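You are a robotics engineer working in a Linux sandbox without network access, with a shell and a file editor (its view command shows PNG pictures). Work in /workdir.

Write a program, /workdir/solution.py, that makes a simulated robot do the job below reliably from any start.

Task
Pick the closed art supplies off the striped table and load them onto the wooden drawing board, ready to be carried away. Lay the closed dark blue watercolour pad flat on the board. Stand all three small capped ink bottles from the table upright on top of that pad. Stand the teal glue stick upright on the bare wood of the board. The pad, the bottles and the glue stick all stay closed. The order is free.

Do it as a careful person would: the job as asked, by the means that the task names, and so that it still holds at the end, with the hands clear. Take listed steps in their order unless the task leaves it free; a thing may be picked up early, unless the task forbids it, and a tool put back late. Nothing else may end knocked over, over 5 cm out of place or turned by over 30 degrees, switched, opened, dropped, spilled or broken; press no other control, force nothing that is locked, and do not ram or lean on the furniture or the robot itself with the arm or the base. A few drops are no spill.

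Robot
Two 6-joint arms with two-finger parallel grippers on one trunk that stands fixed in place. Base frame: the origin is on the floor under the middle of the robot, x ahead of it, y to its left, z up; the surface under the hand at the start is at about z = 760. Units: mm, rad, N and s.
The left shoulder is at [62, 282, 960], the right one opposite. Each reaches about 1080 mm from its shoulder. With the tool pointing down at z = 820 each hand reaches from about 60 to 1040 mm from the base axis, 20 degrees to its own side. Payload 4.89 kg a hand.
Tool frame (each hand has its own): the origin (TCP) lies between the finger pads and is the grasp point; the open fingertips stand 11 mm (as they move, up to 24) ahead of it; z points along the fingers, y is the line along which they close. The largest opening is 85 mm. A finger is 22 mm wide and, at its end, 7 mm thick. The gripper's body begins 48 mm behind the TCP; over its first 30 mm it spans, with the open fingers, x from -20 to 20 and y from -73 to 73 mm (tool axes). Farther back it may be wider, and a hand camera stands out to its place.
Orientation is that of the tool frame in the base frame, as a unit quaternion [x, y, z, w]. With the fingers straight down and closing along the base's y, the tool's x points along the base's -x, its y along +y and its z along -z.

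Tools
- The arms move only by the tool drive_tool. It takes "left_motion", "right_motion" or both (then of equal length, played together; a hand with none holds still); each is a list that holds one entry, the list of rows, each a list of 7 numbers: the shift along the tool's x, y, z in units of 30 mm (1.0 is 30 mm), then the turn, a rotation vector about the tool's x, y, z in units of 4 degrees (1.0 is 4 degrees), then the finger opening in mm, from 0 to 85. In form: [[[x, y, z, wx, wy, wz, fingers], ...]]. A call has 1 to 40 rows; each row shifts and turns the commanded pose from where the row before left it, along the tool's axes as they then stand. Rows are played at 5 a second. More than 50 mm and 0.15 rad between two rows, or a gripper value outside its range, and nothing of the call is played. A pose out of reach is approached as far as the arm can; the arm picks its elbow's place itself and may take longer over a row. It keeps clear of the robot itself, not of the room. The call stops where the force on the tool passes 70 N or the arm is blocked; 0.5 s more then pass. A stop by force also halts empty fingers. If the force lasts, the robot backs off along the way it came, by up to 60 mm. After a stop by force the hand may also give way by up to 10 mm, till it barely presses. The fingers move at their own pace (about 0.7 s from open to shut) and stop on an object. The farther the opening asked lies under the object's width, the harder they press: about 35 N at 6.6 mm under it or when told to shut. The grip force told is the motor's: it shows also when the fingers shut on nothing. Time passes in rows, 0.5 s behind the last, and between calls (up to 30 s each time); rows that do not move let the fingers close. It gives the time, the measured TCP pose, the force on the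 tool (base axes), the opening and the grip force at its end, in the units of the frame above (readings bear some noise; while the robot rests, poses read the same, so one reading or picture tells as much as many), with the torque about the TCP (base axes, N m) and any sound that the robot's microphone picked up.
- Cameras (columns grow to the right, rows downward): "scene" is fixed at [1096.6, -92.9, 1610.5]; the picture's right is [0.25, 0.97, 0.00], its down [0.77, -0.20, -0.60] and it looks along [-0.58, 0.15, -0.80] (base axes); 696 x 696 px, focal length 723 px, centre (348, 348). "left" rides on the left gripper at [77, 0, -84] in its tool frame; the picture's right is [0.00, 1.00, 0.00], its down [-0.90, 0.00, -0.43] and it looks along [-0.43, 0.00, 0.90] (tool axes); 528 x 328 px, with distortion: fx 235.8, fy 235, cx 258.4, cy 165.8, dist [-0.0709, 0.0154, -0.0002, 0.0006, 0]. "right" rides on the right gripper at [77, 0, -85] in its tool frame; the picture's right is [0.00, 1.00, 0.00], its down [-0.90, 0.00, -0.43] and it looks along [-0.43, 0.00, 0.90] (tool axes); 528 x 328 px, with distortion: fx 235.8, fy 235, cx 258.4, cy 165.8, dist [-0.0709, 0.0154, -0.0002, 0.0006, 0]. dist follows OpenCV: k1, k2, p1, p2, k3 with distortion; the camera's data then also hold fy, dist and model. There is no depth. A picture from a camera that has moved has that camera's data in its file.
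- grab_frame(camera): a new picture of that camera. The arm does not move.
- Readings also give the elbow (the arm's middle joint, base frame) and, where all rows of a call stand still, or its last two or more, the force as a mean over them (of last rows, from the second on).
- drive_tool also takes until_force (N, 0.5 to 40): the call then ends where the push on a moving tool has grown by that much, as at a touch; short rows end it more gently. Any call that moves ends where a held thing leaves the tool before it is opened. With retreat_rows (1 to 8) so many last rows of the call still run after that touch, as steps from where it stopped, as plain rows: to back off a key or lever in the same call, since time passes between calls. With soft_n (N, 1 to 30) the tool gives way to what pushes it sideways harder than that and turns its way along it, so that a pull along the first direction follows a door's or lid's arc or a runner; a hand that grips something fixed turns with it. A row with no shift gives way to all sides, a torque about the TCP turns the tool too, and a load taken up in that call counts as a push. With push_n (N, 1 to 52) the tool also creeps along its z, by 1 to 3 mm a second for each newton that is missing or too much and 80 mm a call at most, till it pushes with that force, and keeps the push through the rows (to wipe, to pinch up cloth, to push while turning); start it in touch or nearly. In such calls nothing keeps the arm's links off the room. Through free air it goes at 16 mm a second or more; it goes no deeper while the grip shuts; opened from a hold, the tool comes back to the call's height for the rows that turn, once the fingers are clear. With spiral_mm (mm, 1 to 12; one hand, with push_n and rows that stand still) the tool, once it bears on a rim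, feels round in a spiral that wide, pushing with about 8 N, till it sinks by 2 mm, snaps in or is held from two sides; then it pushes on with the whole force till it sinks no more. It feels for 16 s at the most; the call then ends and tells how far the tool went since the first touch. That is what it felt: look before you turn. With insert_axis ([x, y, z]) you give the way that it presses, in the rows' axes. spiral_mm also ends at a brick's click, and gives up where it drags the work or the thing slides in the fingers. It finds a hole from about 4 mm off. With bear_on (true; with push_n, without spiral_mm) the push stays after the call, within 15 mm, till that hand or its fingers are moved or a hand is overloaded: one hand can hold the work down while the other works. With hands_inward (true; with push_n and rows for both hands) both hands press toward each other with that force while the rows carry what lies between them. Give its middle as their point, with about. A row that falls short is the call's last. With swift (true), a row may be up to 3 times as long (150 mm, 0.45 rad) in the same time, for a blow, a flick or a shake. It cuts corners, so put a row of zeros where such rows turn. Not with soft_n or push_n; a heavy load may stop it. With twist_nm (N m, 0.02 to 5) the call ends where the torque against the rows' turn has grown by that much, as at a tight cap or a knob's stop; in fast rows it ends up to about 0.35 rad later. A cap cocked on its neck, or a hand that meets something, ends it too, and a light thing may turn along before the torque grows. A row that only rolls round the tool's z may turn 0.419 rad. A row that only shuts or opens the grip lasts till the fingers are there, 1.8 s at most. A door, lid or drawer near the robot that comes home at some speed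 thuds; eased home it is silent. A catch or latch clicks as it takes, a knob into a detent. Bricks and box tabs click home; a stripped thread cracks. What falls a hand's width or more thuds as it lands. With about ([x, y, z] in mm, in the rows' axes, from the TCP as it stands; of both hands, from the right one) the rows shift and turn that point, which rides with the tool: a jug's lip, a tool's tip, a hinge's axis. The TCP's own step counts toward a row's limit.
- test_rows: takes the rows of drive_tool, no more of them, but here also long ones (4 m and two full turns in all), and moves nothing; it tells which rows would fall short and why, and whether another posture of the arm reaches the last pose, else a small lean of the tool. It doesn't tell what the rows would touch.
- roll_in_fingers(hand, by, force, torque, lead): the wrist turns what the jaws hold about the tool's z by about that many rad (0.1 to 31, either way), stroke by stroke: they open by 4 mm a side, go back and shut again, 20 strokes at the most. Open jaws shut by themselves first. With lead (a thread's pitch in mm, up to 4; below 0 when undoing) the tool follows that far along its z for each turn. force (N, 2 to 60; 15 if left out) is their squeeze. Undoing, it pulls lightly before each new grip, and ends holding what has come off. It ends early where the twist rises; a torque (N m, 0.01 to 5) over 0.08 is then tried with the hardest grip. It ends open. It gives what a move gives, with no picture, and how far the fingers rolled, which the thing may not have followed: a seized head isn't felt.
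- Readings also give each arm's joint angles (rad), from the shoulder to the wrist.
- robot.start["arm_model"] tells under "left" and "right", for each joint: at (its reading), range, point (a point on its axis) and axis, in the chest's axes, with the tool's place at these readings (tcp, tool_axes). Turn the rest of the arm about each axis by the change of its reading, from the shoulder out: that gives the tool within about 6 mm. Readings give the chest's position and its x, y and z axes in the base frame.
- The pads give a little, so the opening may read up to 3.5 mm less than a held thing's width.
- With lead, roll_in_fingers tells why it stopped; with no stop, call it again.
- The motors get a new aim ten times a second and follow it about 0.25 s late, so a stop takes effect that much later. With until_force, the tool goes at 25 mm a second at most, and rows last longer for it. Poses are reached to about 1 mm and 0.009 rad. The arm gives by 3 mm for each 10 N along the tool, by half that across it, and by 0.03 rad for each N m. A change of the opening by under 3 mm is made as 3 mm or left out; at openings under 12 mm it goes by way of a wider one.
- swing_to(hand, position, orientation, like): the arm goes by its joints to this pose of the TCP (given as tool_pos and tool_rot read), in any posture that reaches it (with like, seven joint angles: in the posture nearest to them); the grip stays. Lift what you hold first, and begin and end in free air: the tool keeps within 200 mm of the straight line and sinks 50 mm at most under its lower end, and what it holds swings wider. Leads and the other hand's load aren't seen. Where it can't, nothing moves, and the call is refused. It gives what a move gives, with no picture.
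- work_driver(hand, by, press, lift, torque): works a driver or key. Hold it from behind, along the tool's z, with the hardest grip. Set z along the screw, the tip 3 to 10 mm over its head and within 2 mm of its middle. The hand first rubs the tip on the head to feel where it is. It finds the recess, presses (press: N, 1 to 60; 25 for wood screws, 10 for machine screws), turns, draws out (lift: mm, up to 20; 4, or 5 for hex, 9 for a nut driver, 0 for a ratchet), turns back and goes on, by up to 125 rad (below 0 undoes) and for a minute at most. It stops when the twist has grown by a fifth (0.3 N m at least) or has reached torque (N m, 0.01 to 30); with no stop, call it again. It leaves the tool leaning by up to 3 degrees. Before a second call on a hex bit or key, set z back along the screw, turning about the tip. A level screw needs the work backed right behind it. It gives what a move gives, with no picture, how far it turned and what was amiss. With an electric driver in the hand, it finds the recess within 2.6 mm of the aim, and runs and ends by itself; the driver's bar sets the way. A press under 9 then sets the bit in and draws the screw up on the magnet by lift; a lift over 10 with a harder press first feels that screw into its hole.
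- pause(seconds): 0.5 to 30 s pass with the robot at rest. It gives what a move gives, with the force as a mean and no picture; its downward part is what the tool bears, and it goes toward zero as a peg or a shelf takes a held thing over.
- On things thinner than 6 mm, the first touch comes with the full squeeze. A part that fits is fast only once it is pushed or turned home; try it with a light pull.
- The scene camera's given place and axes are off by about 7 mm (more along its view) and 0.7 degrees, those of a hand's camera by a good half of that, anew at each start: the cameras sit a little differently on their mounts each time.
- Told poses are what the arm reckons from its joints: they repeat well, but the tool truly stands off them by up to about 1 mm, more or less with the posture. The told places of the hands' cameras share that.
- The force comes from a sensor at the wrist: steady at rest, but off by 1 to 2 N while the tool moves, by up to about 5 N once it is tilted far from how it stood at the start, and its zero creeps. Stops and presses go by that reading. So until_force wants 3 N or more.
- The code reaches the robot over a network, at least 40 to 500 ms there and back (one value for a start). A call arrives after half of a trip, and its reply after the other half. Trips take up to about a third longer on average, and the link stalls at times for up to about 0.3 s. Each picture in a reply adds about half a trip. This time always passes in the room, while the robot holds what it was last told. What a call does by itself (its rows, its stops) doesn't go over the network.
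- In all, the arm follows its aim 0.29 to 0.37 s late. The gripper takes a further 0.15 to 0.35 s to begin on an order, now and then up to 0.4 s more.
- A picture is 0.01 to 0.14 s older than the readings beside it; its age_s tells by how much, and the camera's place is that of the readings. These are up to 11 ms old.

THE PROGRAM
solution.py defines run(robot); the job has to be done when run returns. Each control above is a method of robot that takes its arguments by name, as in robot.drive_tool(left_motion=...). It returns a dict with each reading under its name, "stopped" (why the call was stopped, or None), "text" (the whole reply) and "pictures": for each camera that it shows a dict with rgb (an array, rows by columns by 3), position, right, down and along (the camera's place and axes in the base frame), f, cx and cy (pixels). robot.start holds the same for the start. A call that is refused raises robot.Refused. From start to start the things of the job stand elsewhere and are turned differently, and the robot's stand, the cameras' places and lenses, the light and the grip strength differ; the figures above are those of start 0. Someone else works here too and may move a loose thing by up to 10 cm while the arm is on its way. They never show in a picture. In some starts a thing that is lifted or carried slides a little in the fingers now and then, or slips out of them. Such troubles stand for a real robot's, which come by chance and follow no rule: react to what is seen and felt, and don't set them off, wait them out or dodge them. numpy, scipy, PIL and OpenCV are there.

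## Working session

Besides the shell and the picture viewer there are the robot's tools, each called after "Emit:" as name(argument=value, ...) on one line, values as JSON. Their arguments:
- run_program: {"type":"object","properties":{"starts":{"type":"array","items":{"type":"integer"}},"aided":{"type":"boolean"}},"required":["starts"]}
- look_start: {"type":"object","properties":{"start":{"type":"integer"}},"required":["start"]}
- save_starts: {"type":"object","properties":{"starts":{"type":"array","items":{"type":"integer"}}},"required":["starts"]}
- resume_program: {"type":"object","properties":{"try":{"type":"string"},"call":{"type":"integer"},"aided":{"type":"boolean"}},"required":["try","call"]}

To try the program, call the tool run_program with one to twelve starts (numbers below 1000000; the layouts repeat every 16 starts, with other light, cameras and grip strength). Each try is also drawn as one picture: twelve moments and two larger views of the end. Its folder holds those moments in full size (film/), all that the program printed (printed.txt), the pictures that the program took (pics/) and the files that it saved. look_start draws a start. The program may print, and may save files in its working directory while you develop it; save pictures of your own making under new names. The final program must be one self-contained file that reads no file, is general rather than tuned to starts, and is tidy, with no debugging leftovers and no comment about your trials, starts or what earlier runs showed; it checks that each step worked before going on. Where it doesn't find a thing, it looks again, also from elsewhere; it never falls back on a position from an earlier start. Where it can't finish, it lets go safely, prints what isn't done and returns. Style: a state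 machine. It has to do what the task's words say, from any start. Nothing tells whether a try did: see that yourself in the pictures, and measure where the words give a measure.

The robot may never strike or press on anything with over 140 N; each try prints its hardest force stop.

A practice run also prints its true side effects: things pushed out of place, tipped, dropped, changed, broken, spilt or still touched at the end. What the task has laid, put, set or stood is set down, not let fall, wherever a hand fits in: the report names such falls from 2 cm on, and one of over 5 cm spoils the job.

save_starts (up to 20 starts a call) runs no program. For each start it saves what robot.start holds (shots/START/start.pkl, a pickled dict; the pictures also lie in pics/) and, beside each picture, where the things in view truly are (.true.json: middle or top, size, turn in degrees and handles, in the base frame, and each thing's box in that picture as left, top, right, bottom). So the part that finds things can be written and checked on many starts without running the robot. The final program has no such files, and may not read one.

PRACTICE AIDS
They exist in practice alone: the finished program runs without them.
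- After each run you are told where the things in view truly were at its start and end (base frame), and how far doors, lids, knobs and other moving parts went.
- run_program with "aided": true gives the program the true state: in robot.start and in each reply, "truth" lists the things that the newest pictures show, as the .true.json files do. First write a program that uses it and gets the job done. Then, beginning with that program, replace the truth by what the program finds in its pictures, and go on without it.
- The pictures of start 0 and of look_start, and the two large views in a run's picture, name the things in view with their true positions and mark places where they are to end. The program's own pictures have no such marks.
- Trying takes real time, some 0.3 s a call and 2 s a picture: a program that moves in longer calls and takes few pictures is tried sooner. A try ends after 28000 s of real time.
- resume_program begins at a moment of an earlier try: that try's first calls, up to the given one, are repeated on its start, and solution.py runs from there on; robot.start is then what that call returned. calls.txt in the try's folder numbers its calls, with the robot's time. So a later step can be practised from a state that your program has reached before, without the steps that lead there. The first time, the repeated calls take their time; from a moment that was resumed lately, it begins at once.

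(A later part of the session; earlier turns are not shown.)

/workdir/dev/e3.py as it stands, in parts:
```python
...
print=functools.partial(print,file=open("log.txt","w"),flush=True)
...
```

View /workdir/pics/m.png

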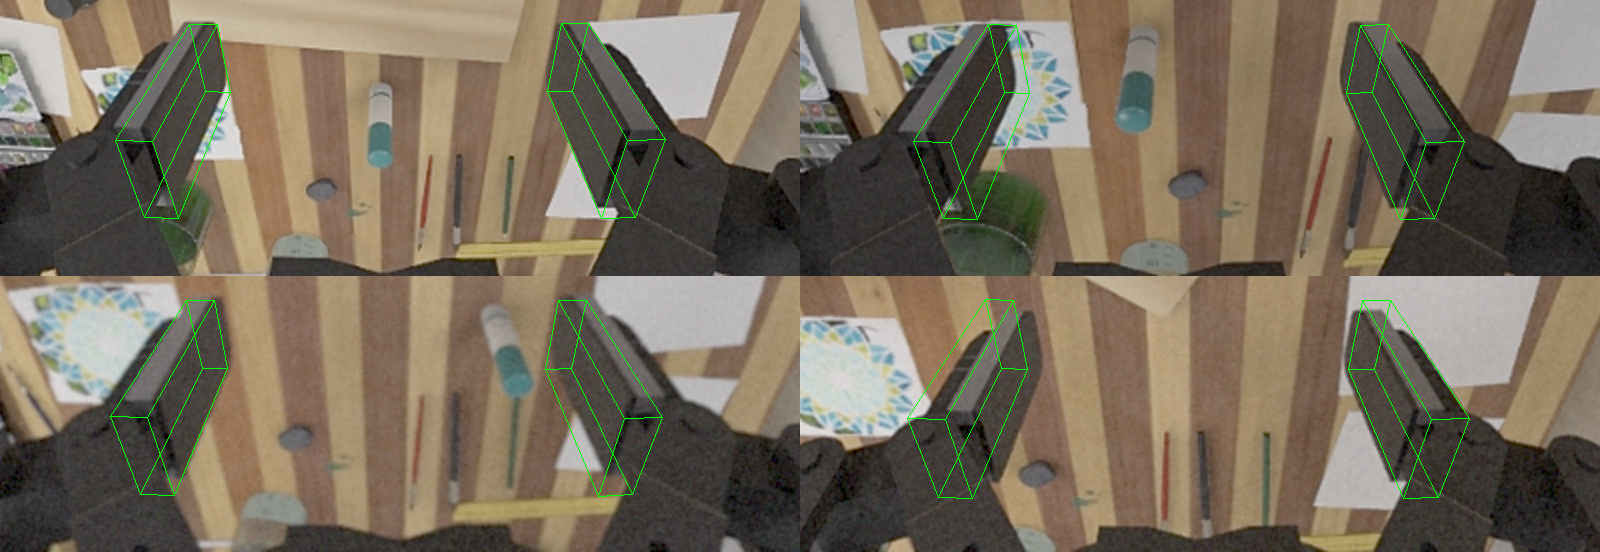

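```bash
cd /workdir && ls -la . dev runs && cat dev/p_geom.py
```

```text
.:
total 60
drwxr-xr-x  7 agent agent  4096 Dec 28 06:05 .
drwxr-xr-x 22 root  root   4096 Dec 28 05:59 ..
drwxr-xr-x  2 agent agent  4096 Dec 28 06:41 dev
drwxr-xr-x  2 agent agent  4096 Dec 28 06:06 pics
drwxr-xr-x 19 agent agent  4096 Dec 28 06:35 runs
drwxr-xr-x 18 agent agent  4096 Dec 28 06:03 shots
-rw-r--r--  1 agent agent 25494 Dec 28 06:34 solution.py
drwxr-xr-x  3 agent agent  4096 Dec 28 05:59 start0
-rw-r--r--  1 agent agent  1079 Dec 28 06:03 tools_sum.py

dev:
total 72
drwxr-xr-x 2 agent agent  4096 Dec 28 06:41 .
drwxr-xr-x 7 agent agent  4096 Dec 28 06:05 ..
-rw-r--r-- 1 agent agent   416 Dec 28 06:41 d0.py
-rw-r--r-- 1 agent agent  1480 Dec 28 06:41 d1.py
-rw-r--r-- 1 agent agent  2084 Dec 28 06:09 e1.py
-rw-r--r-- 1 agent agent   798 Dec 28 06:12 e2.py
-rw-r--r-- 1 agent agent  6788 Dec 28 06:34 e3.py
-rw-r--r-- 1 agent agent  2490 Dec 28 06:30 e4.py
-rw-r--r-- 1 agent agent  1856 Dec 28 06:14 handgrid.py
-rw-r--r-- 1 agent agent  2219 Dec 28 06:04 lib0.py
-rw-r--r-- 1 agent agent   566 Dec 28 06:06 mont.py
-rw-r--r-- 1 agent agent 11387 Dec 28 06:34 p_geom.py
-rw-r--r-- 1 agent agent  7319 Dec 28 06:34 p_plan.py
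-rw-r--r-- 1 agent agent  1305 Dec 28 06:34 t_plan.py

runs:
total 76
drwxr-xr-x 19 agent agent 4096 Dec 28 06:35 .
drwxr-xr-x  7 agent agent 4096 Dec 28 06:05 ..
drwxr-xr-x  4 agent agent 4096 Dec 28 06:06 002_start0
drwxr-xr-x  4 agent agent 4096 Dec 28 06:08 003_start0
drwxr-xr-x  4 agent agent 4096 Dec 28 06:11 004_start1
drwxr-xr-x  4 agent agent 4096 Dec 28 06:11 004_start6
drwxr-xr-x  4 agent agent 4096 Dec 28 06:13 005_start10
drwxr-xr-x  4 agent agent 4096 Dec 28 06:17 006_start0
drwxr-xr-x  4 agent agent 4096 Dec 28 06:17 006_start10
drwxr-xr-x  4 agent agent 4096 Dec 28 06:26 007_start0
drwxr-xr-x  4 agent agent 4096 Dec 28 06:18 007_start10
drwxr-xr-x  4 agent agent 4096 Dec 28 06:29 008_start9
drwxr-xr-x  4 agent agent 4096 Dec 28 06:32 009_start9
drwxr-xr-x  4 agent agent 4096 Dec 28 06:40 010_start10
drwxr-xr-x  4 agent agent 4096 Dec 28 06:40 010_start13
drwxr-xr-x  4 agent agent 4096 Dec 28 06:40 010_start22
drwxr-xr-x  4 agent agent 4096 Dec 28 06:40 010_start24
drwxr-xr-x  4 agent agent 4096 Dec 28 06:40 010_start3
drwxr-xr-x  4 agent agent 4096 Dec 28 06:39 010_start5
"""Loads a watercolour pad, three ink bottles and a glue stick onto a drawing board.

Lengths are in mm, angles in rad, forces in N, all in the robot's base frame.
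"""
from dataclasses import dataclass, field, replace

import cv2
import numpy as np
from scipy.optimize import least_squares
from scipy.spatial.transform import Rotation

UP = np.array([0.0, 0.0, 1.0])
DEG = np.pi / 180
HANDS = ("left", "right")
SIDE = {"left": 1, "right": -1}
OTHER = {"left": "right", "right": "left"}
TABLE_Z = 760.0
WIDE_OPEN = 85.0


def unit(angle):
    return np.array([np.cos(angle), np.sin(angle), 0.0])


def flat(point, z=0.0):
    return np.array([point[0], point[1], z], float)


def apart(a, b):
    return float(np.hypot(a[0] - b[0], a[1] - b[1]))


def wrap(angle, period=2 * np.pi):
    return (angle + period / 2) % period - period / 2


# ---------------------------------------------------------------- things

@dataclass
class Slab:
    """A flat box; `centre` is the middle of its underside, `yaw` the way of its length."""
    centre: np.ndarray
    yaw: float
    size: tuple

    @property
    def top(self):
        return self.centre[2] + self.size[2]

    def point(self, along, across):
        return flat(self.centre, self.top) + along * unit(self.yaw) + across * unit(self.yaw + np.pi / 2)

    def corners(self):
        return np.array([self.point(a * self.size[0] / 2, b * self.size[1] / 2)
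                         for a, b in ((1, 1), (-1, 1), (-1, -1), (1, -1))])

    def inset(self, points):
        """How far points lie inside the outline, seen from above; negative outside."""
        d = np.asarray(points) - self.centre
        return np.minimum(self.size[0] / 2 - np.abs(d @ unit(self.yaw)),
                          self.size[1] / 2 - np.abs(d @ unit(self.yaw + np.pi / 2)))

    def distance(self, points):
        return np.maximum(-self.inset(points), points[..., 2] - self.top)


@dataclass(frozen=True)
class Kind:
    """A turned shape as (height, radius) pairs, and the height at which it is gripped."""
    name: str
    profile: tuple
    grip_height: float = 0.0

    @property
    def radius(self):
        return max(r for _, r in self.profile)

    @property
    def height(self):
        return self.profile[-1][0]


@dataclass
class Round:
    """A bottle, stick or jar; `axis` runs from the middle of its foot to its cap."""
    kind: Kind
    foot: np.ndarray
    axis: np.ndarray = field(default_factory=UP.copy)

    @property
    def upright(self):
        return self.axis[2] > 0.95

    @property
    def centre(self):
        return self.foot + self.axis * self.kind.height / 2

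    def distance(self, points):
        d = points - self.centre
        along = d @ self.axis
        radial = np.linalg.norm(d - along[..., None] * self.axis, axis=-1)
        nearest = np.inf
        for height, radius in self.kind.profile[1:]:
            out, over = radial - radius, np.abs(along + (self.kind.height - height) / 2) - height / 2
            nearest = np.minimum(nearest, np.hypot(np.maximum(out, 0), np.maximum(over, 0))
                                 + np.minimum(np.maximum(out, over), 0))
        return nearest


PAD_SIZE = (180.0, 132.0, 12.5)
BOARD_SIZE = (360.0, 270.0, 6.0)
BOTTLE = Kind("ink bottle", ((0, 21), (41, 21), (48, 14), (64, 14)), 30)
GLUE = Kind("glue stick", ((0, 12.3), (92, 12.3), (97, 9)), 56)
JAR = Kind("jar", ((0, 53), (122, 53)))


# ---------------------------------------------------------------- the arms' geometry

@dataclass
class Pose:
    """A tool pose with level jaws: the camera is on the `heading` side, and the hand tips to it by `lean`."""
    pos: np.ndarray
    heading: float = np.pi
    lean: float = 0.0

    @property
    def axes(self):
        out, c, s = unit(self.heading), np.cos(self.lean), np.sin(self.lean)
        x, z = c * out - s * UP, -s * out - c * UP
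        return np.column_stack([x, unit(self.heading - np.pi / 2), z])

    def shifted(self, by):
        return replace(self, pos=self.pos + by)

    def at_height(self, z):
        return replace(self, pos=flat(self.pos, z))

    def toward(self, other, share):
        return Pose(self.pos + share * (other.pos - self.pos), self.heading + share * (other.heading - self.heading),
                    self.lean + share * (other.lean - self.lean))


UPPER_ARM, FOREARM, WRIST_OFFSET, WRIST_LINK, TOOL_LENGTH = 425.0, 392.0, 134.0, 100.0, 242.0


def shoulder(hand):
    return np.array([60.0, 420.0 * SIDE[hand], 960.0])


def bearing(hand, point):
    """The way in which the arm's plane points when its wrist is over this point."""
    d = point - shoulder(hand)
    return np.arctan2(d[1], d[0]) + SIDE[hand] * np.arcsin(min(1.0, WRIST_OFFSET / np.hypot(d[0], d[1])))


def arm_balls(hand, pose):
    """The arm's links as balls (x, y, z, radius), or None where the pose is out of reach."""
    base, z = shoulder(hand), pose.axes[:, 2]
    wrist = pose.pos - TOOL_LENGTH * z
    plane = bearing(hand, wrist)
    ahead, left = unit(plane), unit(plane + np.pi / 2)
    link = np.cross(z, left)
    link /= np.linalg.norm(link)
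    knuckle = wrist - WRIST_LINK * link
    out, rise = (knuckle - base) @ ahead, knuckle[2] - base[2]
    span = np.hypot(out, rise)
    if not 170 < span < UPPER_ARM + FOREARM - 12 or out < 60 or not 14 * DEG < pose.heading - plane < 346 * DEG:
        return None
    lift = np.arctan2(rise, out) + np.arccos((UPPER_ARM ** 2 + span ** 2 - FOREARM ** 2) / (2 * UPPER_ARM * span))
    elbow = base + UPPER_ARM * (np.cos(lift) * ahead + np.sin(lift) * UP)
    inward = -SIDE[hand] * left * WRIST_OFFSET
    links = ((base + inward, elbow + inward, 60, 7), (elbow, knuckle - inward, 48, 8),
             (knuckle - 1.15 * inward, knuckle, 48, 4), (knuckle - 20 * link, wrist, 46, 3),
             (wrist - 20 * z, wrist + 130 * z, 42, 5))
    return np.vstack([np.column_stack([np.linspace(a, b, n), np.full(n, r)]) for a, b, r, n in links])


def tip_reach(opening):
    """How far the fingertips stand ahead of the TCP."""
    return 11 + 13 * (1 - (opening / WIDE_OPEN) ** 2.5)


def hand_balls(pose, opening):
    """Fingers, knuckles, palm and camera as balls (x, y, z, radius)."""
    half, tip = opening / 2, tip_reach(opening)
    balls = [(x, s * (half + 4), z, 4) for s in (-1, 1) for x in (-7, 0, 7) for z in (tip - 4, tip - 12, tip - 22)]
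    balls += [(x, s * (half + 9), tip - 34, 9) for s in (-1, 1) for x in (-5, 5)]
    balls += [(x, s * (half + 15), tip - 48, 12) for s in (-1, 1) for x in (-7, 7)]
    balls += [(x, s * y, z, 12) for s in (-1, 1) for x in (-8, 8) for y, z in ((61, -60), (61, -80), (40, -62))]
    balls += [(0, y, -68, 20) for y in (-20, 0, 20)]
    balls += [(83, y, -95, 20) for y in (-5, 5)] + [(55, 0, -110, 10), (-40, 0, -88, 22)]
    balls = np.array(balls, float)
    return np.column_stack([pose.pos + balls[:, :3] @ pose.axes.T, balls[:, 3]])


def clearance(balls, things):
    return min([float(np.min(t.distance(balls[:, :3]) - balls[:, 3])) for t in things], default=np.inf)


def gap_between(a, b):
    return float(np.min(np.linalg.norm(a[:, None, :3] - b[None, :, :3], axis=-1) - a[:, None, 3] - b[None, :, 3]))


def pose_clearance(hand, pose, opening, things):
    """The room that hand and arm leave around the things; minus infinity where the pose can't be taken."""
    arm = arm_balls(hand, pose)
    if arm is None or np.min(arm[:, 2] - arm[:, 3]) < TABLE_Z + 45:
        return -np.inf
    return clearance(np.vstack([arm, hand_balls(pose, opening)]), things)


def steps_between(a, b, step, turn=0.13):
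    count = max(np.linalg.norm(b.pos - a.pos) / step, (abs(b.heading - a.heading) + abs(b.lean - a.lean)) / turn)
    return max(1, int(np.ceil(count)))


def polyline(poses, step, turn=0.13):
    """Poses at most one step apart that lead through the given ones, the first left out."""
    path = []
    for a, b in zip(poses, poses[1:]):
        count = steps_between(a, b, step, turn)
        path += [a.toward(b, (i + 1) / count) for i in range(count)]
    return path


# ---------------------------------------------------------------- moving

class Arms:
    """Plays paths of poses as drive_tool rows, and keeps the newest readings and the commanded frames."""

    def __init__(self, robot):
        self.robot = robot
        self.reading = robot.start
        self.opening = dict.fromkeys(HANDS, WIDE_OPEN)
        self.aim = {hand: self.frame(hand) for hand in HANDS}

    def frame(self, hand):
        return (np.array(self.reading[hand + "_tool_pos"], float),
                Rotation.from_quat(self.reading[hand + "_tool_rot"]).as_matrix())

    def pose(self, hand):
        pos, axes = self.frame(hand)[0], self.aim[hand][1]
        plane = bearing(hand, pos - TOOL_LENGTH * axes[:, 2])
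        heading = plane + (np.arctan2(axes[1, 1], axes[0, 1]) + np.pi / 2 - plane) % (2 * np.pi)
        return Pose(pos, heading, float(np.arctan2(-axes[:, 2] @ unit(heading), -axes[2, 2])))

    def width(self, hand):
        return self.reading[hand + "_grip_width"]

    def force(self, hand):
        return np.array(self.reading[hand + "_force"], float)

    def rows(self, hand, path):
        pos, axes = self.aim[hand]
        rows = []
        for pose in path:
            shift = axes.T @ (pose.pos - pos) / 30
            turn = Rotation.from_matrix(axes.T @ pose.axes).as_rotvec() / (4 * DEG)
            rows.append([*map(float, shift), *map(float, turn), float(self.opening[hand])])
            pos, axes = pose.pos, pose.axes
        self.aim[hand] = pos, axes
        return rows

    def settle_aim(self, hand):
        """With no load on the hand, the commanded pose is the measured one."""
        pos, axes = self.frame(hand)
        astray = Rotation.from_matrix(axes.T @ self.aim[hand][1]).magnitude() > 0.02
        self.aim[hand] = pos, axes if astray else self.aim[hand][1]

    def play(self, paths, pressing=False, **options):
        """Plays the hands' paths together. Returns why the move was stopped, or None."""
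        count = max(map(len, paths.values()))
        paths = {hand: path + path[-1:] * (count - len(path)) for hand, path in paths.items()}
        stopped = None
        for first in range(0, count, 40):
            motions = {hand + "_motion": [self.rows(hand, path[first:first + 40])] for hand, path in paths.items()}
            self.reading = self.robot.drive_tool(**motions, **options)
            stopped = self.reading["stopped"]
            if stopped or not pressing:
                for hand in paths:
                    self.settle_aim(hand)
            if stopped:
                break
        return stopped

    def move(self, hand, *poses, step=40, **options):
        return self.play({hand: polyline([self.pose(hand), *poses], step)}, **options)

    def move_both(self, poses, step=40, **options):
        starts = {hand: replace(self.pose(hand), pos=self.aim[hand][0]) for hand in HANDS}
        count = max(steps_between(starts[hand], poses[hand], step) for hand in HANDS)
        return self.play({hand: [starts[hand].toward(poses[hand], (i + 1) / count) for i in range(count)]
                          for hand in HANDS}, **options)

    def set_jaws(self, hand, opening):
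        self.opening[hand] = opening
        self.reading = self.robot.drive_tool(**{hand + "_motion": [[[0.0] * 6 + [float(opening)]] * 2]})
        return self.width(hand)
```

```bash
cd /workdir && cat dev/p_plan.py dev/e3.py dev/d0.py dev/mont.py; nproc; free -g
```

```text
# ---------------------------------------------------------------- planning

TRAVEL_Z = TABLE_Z + 200
PAD_LEAN = 5 * DEG
PAD_FORCE = 28.0
MIN_ROOM = 6.0


@dataclass
class PadHold:
    """Both hands at the pad's short ends: the left one on the `axis` side, the jaws open by `jaws`."""
    centre: np.ndarray
    axis: float
    jaws: float

    def hands(self, gap, lift=0.0):
        """The poses with the fingertips `gap` off the ends and just above the pad's underside."""
        tip, c, s = tip_reach(self.jaws), np.cos(PAD_LEAN), np.sin(PAD_LEAN)
        out = PAD_SIZE[0] / 2 + gap + 11 * c + tip * s
        middle = self.centre + UP * (lift + 1.5 + tip * c + 11 * s)
        return {"left": Pose(middle + out * unit(self.axis), self.axis, PAD_LEAN),
                "right": Pose(middle - out * unit(self.axis), self.axis + np.pi, PAD_LEAN)}

    def clearance(self, gap, lift, things):
        poses = self.hands(gap, lift)
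        room = min(pose_clearance(hand, poses[hand], self.jaws, things) for hand in HANDS)
        if room > -np.inf and gap_between(*(arm_balls(hand, poses[hand]) for hand in HANDS)) < 25:
            return -np.inf
        return room


def axis_choices(yaw):
    """The ways along a pad that put the left hand at one end and the right hand at the other."""
    axes = [yaw % np.pi + k * np.pi for k in (-1, 0, 1)]
    return sorted((a for a in axes if -25 * DEG < a < 185 * DEG), key=lambda a: abs(a - 75 * DEG))


def plan_pad_grip(pad, things):
    """How to hold the pad and the gap to go down at, or None where there is no room."""
    for gap in (14, 10, 7):
        for jaws in (72, 55, 40):
            for axis in axis_choices(pad.yaw):
                hold = PadHold(pad.centre, axis, jaws)
                if all(hold.clearance(g, lift, things) > MIN_ROOM for g in (0, gap) for lift in (0, 20, 50, 120)):
                    return hold, gap
    return None


def plan_pad_place(board, jaws, things):
    """Where the pad goes: square on the board, well inside it, toward the side that both arms reach."""
    best = np.inf, None
    for turn in (0, np.pi / 2):
        length, width = PAD_SIZE[:2] if turn == 0 else PAD_SIZE[1::-1]
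        room_x, room_y = (BOARD_SIZE[0] - length) / 2 - 28, (BOARD_SIZE[1] - width) / 2 - 28
        for axis in axis_choices(board.yaw + turn):
            for along in np.linspace(-room_x, room_x, 5):
                for across in np.linspace(-room_y, room_y, 3):
                    hold = PadHold(board.point(along, across), axis, jaws)
                    cost = (apart(hold.centre, shoulder("right")) + 120 * abs(axis - 90 * DEG)
                            + 0.9 * abs(across) + 0.8 * (room_x - abs(along)))
                    outline = Slab(hold.centre, axis, PAD_SIZE)
                    if (cost < best[0] and all(outline.inset(t.centre) < -t.kind.radius - 25 for t in things)
                            and all(hold.clearance(12, lift, things) > 12 for lift in (0, 40, 110))):
                        best = cost, hold
    return best[1]


def plan_pad_carry(start, end, things):
    """The lowest level way for pad and hands, as a list of holds; None if there is none."""
    count = int(max(apart(start.centre, end.centre) / 10, abs(end.axis - start.axis) / 0.05, 4))
    shares = np.cumsum(np.minimum(np.minimum(np.arange(count + 3), np.arange(count + 3, 0, -1)), 3))
    for z in TABLE_Z + np.array([24, 45, 82, 115, 140]):
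        for bow in (0, -50, 50, -100, -150):
            way = [PadHold(flat(start.centre + s * (end.centre - start.centre), z) + bow * np.sin(np.pi * s) * unit(0),
                           start.axis + s * (end.axis - start.axis), start.jaws) for s in shares / shares[-1]]
            if all(hold.clearance(0, 0, things) > min(14, start.clearance(0, 0, things) - 1)
                   and all(t.centre[2] + t.kind.height / 2 + 14 < z
                           or Slab(hold.centre, hold.axis, PAD_SIZE).inset(t.centre) < -t.kind.radius - 14 for t in things)
                   and hold.centre[0] > min(start.centre[0], end.centre[0]) - 30 for hold in way[2::2]):
                return way
    return None


@dataclass
class Transfer:
    """One hand's way to take a round thing and stand it on `spot`."""
    hand: str
    grip: Pose
    release: Pose
    spot: np.ndarray
    cost: float


def jaws_for(kind):
    return 2 * kind.radius + 30


def approach(pose, back=75):
    """The pose from which the fingers slide in around a thing."""
    return pose.shifted(back * (UP - pose.axes[:, 2]) / np.linalg.norm(UP - pose.axes[:, 2]))


def reach_room(hand, pose, opening, things, floor):
    """The least room on the way down to a pose and in it."""
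    room = np.inf
    for stage in (pose, approach(pose, 25), approach(pose), approach(pose).at_height(TRAVEL_Z)):
        room = min(room, pose_clearance(hand, stage, opening, things))
        if room < MIN_ROOM:
            return -np.inf
    balls = hand_balls(pose, opening)
    camera = balls[balls[:, 3] > 15]
    return room if np.min(camera[:, 2] - camera[:, 3]) > floor + 22 else -np.inf


def best_heading(hand, pos, lean, opening, things, floor, headings=None):
    """The pose at this place that is roomy and easy for the wrist, with its cost."""
    natural = bearing(hand, pos) + np.pi
    best = np.inf, None
    for heading in natural + np.arange(-165, 166, 15) * DEG if headings is None else headings:
        pose = Pose(pos, heading, lean)
        cost = 6 * abs(heading - natural)
        if cost < best[0]:
            cost += 400 / min(max(reach_room(hand, pose, opening, things, floor), 1e-3), 30)
            if cost < min(best[0], 1e3):
                best = cost, pose
    return best


def plan_transfer(thing, spots, things, hands=HANDS):
    kind, best = thing.kind, None
    for lean in np.array([0, 15, 25, 35, 45]) * DEG:
        for hand in hands:
            if best is not None and best.cost < 50 * lean + 27:
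                continue
            grip_cost, grip = best_heading(hand, thing.foot + UP * kind.grip_height, lean, jaws_for(kind), things,
                                           thing.foot[2])
            for rank, spot in enumerate(spots if grip else ()):
                cost, release = best_heading(hand, spot + UP * kind.grip_height, lean, jaws_for(kind) - 8, things, spot[2])
                cost += grip_cost + 50 * lean + 3 * rank
                if release and (best is None or cost < best.cost):
                    best = Transfer(hand, grip, release, spot, cost)
    return best


def plan_carry(hand, start, end, kind, things):
    """The lowest level way that takes the held thing clear of everything, as the poses at its two ends."""
    lowest = max(start.pos[2] + 25, end.pos[2] + 18, TABLE_Z + 35 + kind.grip_height)
    for z in lowest + np.arange(0, 140, 15):
        a, b = start.at_height(z), end.at_height(z)
        way = polyline([a, b], 15)
        below = np.array([[*(p.pos - UP * (kind.grip_height - h)), 0] for p in way for h in (0, 20, 40)])
        high = [t for t in things if np.min(t.distance(below[:, :3])) < kind.radius + 10
                and t.centre[2] + t.kind.height / 2 + 12 > z - kind.grip_height]
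        if not high and all(pose_clearance(hand, p, 2 * kind.radius, things) > MIN_ROOM + 2 for p in way):
            return a, b
    return None
import pickle
import functools
print=functools.partial(print,file=open("log.txt","w"),flush=True)
np.set_printoptions(precision=1, suppress=True, linewidth=160)
REST={'left':Pose(np.array([520.,400,1100])),'right':Pose(np.array([520.,-250,1100]))}
def run(robot):
    A=Arms(robot); T={}; data=[]
    def snap(c,tag):
        r=robot.grab_frame(camera=c)
        for t in r['truth']: T[t['name']]=t
        data.append(dict(tag=tag,cam=c,pic=r['pictures'][c],truth=r['truth'],known=dict(T),reading={k:v for k,v in A.reading.items() if k not in('pictures','truth','text')}))
    def log(tag,st=None):
        if st: print('   ',tag,'STOP',st[:130], A.reading['time'])
        for l in A.reading['text'].split('\n'):
            if 'sound' in l or 'heard' in l: print('   ',tag,l)
    def slab(n,size):
        t=T[n]; return Slab(flat(t['centre'],round(t['foot_top_z'][0])),t['yaw']*DEG,size)
    def rnd(n):
        t=T[n]; k=GLUE if 'glue' in n else BOTTLE if 'ink' in n else Kind('jar',((0,t['size'][0]/2),(t['size'][2],t['size'][0]/2)))
        return Round(k,flat(t['centre'],t['foot_top_z'][0]))
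    def others(n=None): return [rnd(m) for m in T if m!=n and (m.endswith('ink bottle') or m=='glue stick' or m.endswith(' jar'))]
    def rest(tag):
        A.play({h:polyline([A.pose(h),A.pose(h).at_height(max(TRAVEL_Z,A.pose(h).pos[2])),REST[h]],45) for h in HANDS})
        snap('left',tag);snap('right',tag)
    def short(n): t=T[n]; return n[:14],t['centre'],'tilt',t.get('tilt'),'yaw',t.get('yaw')
    try:
        rest('survey')
        A.move('left',Pose(np.array([820.,220,1060]))); snap('left','far'); A.move('left',REST['left'])
        PADN='small watercolour block'
        for attempt in range(5):
            pad=slab(PADN,PAD_SIZE); board=slab('drawing board',BOARD_SIZE)
            if pad.centre[2]>764 and board.inset(pad.corners()).min()>0: break
            g=plan_pad_grip(pad,others()); pl=g and plan_pad_place(board,g[0].jaws,others())
            print('pad',g,pl)
            if not g or not pl: return
            hold,gap=g
            def both(P,step,**o):
                st=A.move_both(P,step,**o); log('pad',st); return st
            for h in HANDS: A.opening[h]=hold.jaws
            both(hold.hands(gap+20,160),40)
            both(hold.hands(gap,100),30)
            snap('left','padhover');snap('right','padhover')
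            if apart(T[PADN]['centre'],pad.centre)>3: print('moved at hover',short(PADN)); continue
            both(hold.hands(gap,25),20)
            both(hold.hands(gap),5,until_force=5)
            snap('left','padlow');snap('right','padlow')
            if apart(T[PADN]['centre'],pad.centre)>3:
                print('moved at low',short(PADN)); both(hold.hands(gap,100),30); continue
            def state(tag):
                l,r=A.pose('left').pos,A.pose('right').pos
                print('  ',tag,'gap',round(apart(l,r),1),'z',np.array([l[2]-A.aim['left'][0][2],r[2]-A.aim['right'][0][2]]),A.force('left'),A.force('right'),short(PADN))
            bite=-3.0
            both(hold.hands(bite),2.5,pressing=True,until_force=40); state('squeeze')
            f=(A.force('left')-A.force('right'))@unit(hold.axis)/2
            bite-=np.clip((PAD_FORCE-f)*0.15,-3,3)
            both(hold.hands(bite),2.5,pressing=True); state(f'squeeze {bite:.1f}')
            way=plan_pad_carry(hold,pl,others()); print('   carry z',way[0].centre[2],len(way))
            both(way[0].hands(bite),8,pressing=True)
            snap('left','padup'); state('up')
            st=A.play({h:[w.hands(bite)[h] for w in way[1:]] for h in HANDS},pressing=True); log('carry',st)
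            snap('left','padover'); snap('right','padover'); state('over')
            if not st:
                both(pl.hands(bite,6),8,pressing=True); state('low')
                both(pl.hands(bite,-1),2,pressing=True); state('down')
            both(pl.hands(12,0),3); state('free')
            for h in HANDS: A.opening[h]=85
            rest('afterpad'); print('  end',short(PADN))
        for n in ['blue ink bottle','red ink bottle','green ink bottle','glue stick']:
          for attempt in range(4):
            pad=slab(PADN,PAD_SIZE); board=slab('drawing board',BOARD_SIZE); th=rnd(n)
            if T[n]['tilt']>10: print(n,'LYING',T[n]); break
            if th.foot[2]>764: break
            if th.kind is BOTTLE:
                spots=[pad.point(a,0) for a in (-56,0,56)]
                spots=sorted([s for s in spots if all(apart(s,o.foot)>45 for o in others(n))],key=lambda s:-apart(s,shoulder('right')))
            else:
                spots=[board.point(a,b) for a in np.linspace(-130,130,7) for b in np.linspace(-85,85,5)]
                spots=sorted([s for s in spots if pad.inset(s)<-55],key=lambda s:apart(s,th.foot)-2*min(-pad.inset(s),100)-2*min(board.inset(s),70))[:4]
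            tr=plan_transfer(th,spots,others(n))
            if not tr: print(n,'no plan'); break
            h=tr.hand; print(n,h,'lean',round(tr.grip.lean/DEG),'head',round(tr.grip.heading/DEG),round(tr.release.heading/DEG),'cost',round(tr.cost))
            away=Pose(np.array([450.,600*SIDE[OTHER[h]],1100]))
            A.opening[h]=jaws_for(th.kind); ap=approach(tr.grip)
            st=A.play({h:polyline([A.pose(h),ap.at_height(TRAVEL_Z),ap],40),OTHER[h]:polyline([A.pose(OTHER[h]),away],45)}); log('go',st)
            snap(h,'hover')
            if apart(T[n]['centre'],th.foot)>3: print('  moved at hover',short(n)); A.move(h,ap.at_height(TRAVEL_Z)); continue
            log('down',A.move(h,tr.grip,step=8,until_force=6))
            snap(h,'low')
            if apart(T[n]['centre'],th.foot)>3: print('  moved at low',short(n)); A.move(h,ap,ap.at_height(TRAVEL_Z)); continue
            w=A.set_jaws(h,2*th.kind.radius-7)
            way=plan_carry(h,tr.grip,tr.release,th.kind,others(n))
            if not way: print('no carry'); A.set_jaws(h,85); A.move(h,ap); break
            st=A.move(h,way[0],step=15); log('lift',st)
            snap(h,'held'); print('  up w',w,A.width(h),A.reading[h+'_grip_force'],short(n),'rel',np.array(T[n]['centre'])-A.pose(h).pos)
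            if not st:
                st=A.move(h,way[1],step=28); log('carry',st)
                snap(h,'over'); print('  over w',A.width(h),short(n),'rel',np.array(T[n]['centre'])-A.pose(h).pos)
            if not st:
                log('lower',A.move(h,tr.release.shifted(UP*14),step=10))
                st=A.move(h,tr.release.shifted(-UP*4),step=2,until_force=4)
                print('  contact',A.pose(h).pos[2]-tr.release.pos[2],bool(st))
            A.set_jaws(h,jaws_for(th.kind)-8); snap(h,'released')
            A.move(h,approach(A.pose(h)),step=20); A.opening[h]=85
            rest('after'); print('  end',short(n))
    finally:
        pickle.dump(data,open('data.pkl','wb'))
import pickle,glob,json,sys
exec(open('/workdir/dev/p_geom.py').read())
np.set_printoptions(precision=2,suppress=True,linewidth=170)
def proj(c,P):
    d=np.asarray(P,float)-c['position']; z=d@c['along']; x=d@c['right']/z; y=d@c['down']/z
    k1,k2,p1,p2,k3=c['dist']; r=x*x+y*y; g=1+r*(k1+r*(k2+r*k3))
    return np.stack([c['cx']+c['f']*(x*g+2*p1*x*y+p2*(r+2*x*x)),c['cy']+c['fy']*(y*g+p1*(r+2*y*y)+2*p2*x*y)],-1)
import sys,cv2,numpy as np
out=sys.argv[1]; cols=int(sys.argv[2]); fs=sys.argv[3:]
ims=[cv2.imread(f) for f in fs]
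H=min(i.shape[0] for i in ims)
ims=[cv2.resize(i,(int(i.shape[1]*H/i.shape[0]),H),interpolation=cv2.INTER_AREA) for i in ims]
W=max(i.shape[1] for i in ims)
ims=[cv2.copyMakeBorder(i,0,2,0,W-i.shape[1]+2,0) for i in ims]
for i,f in zip(ims,fs): cv2.putText(i,f.split('/')[-1][:-4],(4,14),0,.45,(0,255,255),1)
while len(ims)%cols: ims.append(np.zeros_like(ims[0]))
cv2.imwrite(out,np.vstack([np.hstack(ims[k:k+cols]) for k in range(0,len(ims),cols)]))
2
               total        used        free      shared  buff/cache   available
Mem:               3           0           3           0           0           3
Swap:              0           0           0
```

```bash
cd /workdir && cat > dev/ds.py <<'EOF'
import pickle,glob,cv2,numpy as np
def load(run):
    return pickle.load(open(f'/workdir/runs/{run}/data.pkl','rb'))
RUNS=['007_start0']+[f'010_start{s}' for s in (3,5,10,13,22,24)]
def sheet(items,out,cols=3,scale=1):
    ims=[]
    for im,label in items:
        im=np.ascontiguousarray(im[...,::-1]) if im.ndim==3 else cv2.cvtColor(im,cv2.COLOR_GRAY2BGR)
        if scale!=1: im=cv2.resize(im,None,fx=scale,fy=scale,interpolation=cv2.INTER_CUBIC)
        cv2.putText(im,label,(4,14),0,.45,(0,255,255),1); ims.append(cv2.copyMakeBorder(im,0,2,0,2,0))
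    while len(ims)%cols: ims.append(np.zeros_like(ims[0]))
    cv2.imwrite(out,np.vstack([np.hstack(ims[k:k+cols]) for k in range(0,len(ims),cols)]))
EOF
cd dev && python -c "
from ds import *
d=load('010_start3')
print([(x['tag'],x['cam']) for x in d])
print(d[0]['truth'][:3])
sheet([(x['pic']['rgb'],x['tag']+' '+x['cam']) for x in d[:18]],'/tmp/a.png',3)
sheet([(x['pic']['rgb'],x['tag']+' '+x['cam']) for x in d[-15:]],'/tmp/b.png',3)
"
```

```text
[('survey', 'left'), ('survey', 'right'), ('far', 'left'), ('padhover', 'left'), ('padhover', 'right'), ('padlow', 'left'), ('padlow', 'right'), ('padhover', 'left'), ('padhover', 'right'), ('padlow', 'left'), ('padlow', 'right'), ('padup', 'left'), ('padover', 'left'), ('padover', 'right'), ('afterpad', 'left'), ('afterpad', 'right'), ('hover', 'left'), ('low', 'left'), ('held', 'left'), ('over', 'left'), ('released', 'left'), ('after', 'left'), ('after', 'right'), ('hover', 'right'), ('low', 'right'), ('held', 'right'), ('over', 'right'), ('released', 'right'), ('after', 'left'), ('after', 'right'), ('hover', 'right'), ('low', 'right'), ('held', 'right'), ('over', 'right'), ('released', 'right'), ('after', 'left'), ('after', 'right'), ('hover', 'left'), ('low', 'left'), ('held', 'left'), ('over', 'left'), ('released', 'left'), ('after', 'left'), ('after', 'right')]
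[{'name': 'small watercolour block', 'centre': [583.0, -77.0, 765.0], 'size': [180.0, 130.0, 11.0], 'yaw': 8.0, 'tilt': 0, 'foot_top_z': [760.0, 771.0]}, {'name': 'drawing board', 'centre': [651.0, 273.0, 763.0], 'size': [360.0, 270.0, 6.0], 'yaw': -123.0, 'tilt': 0, 'foot_top_z': [760.0, 766.0]}, {'name': 'red ink bottle', 'centre': [620.0, -260.0, 791.0], 'size': [42.0, 42.0, 62.0], 'yaw': -90.0, 'tilt': 0, 'foot_top_z': [760.0, 822.0]}]
```

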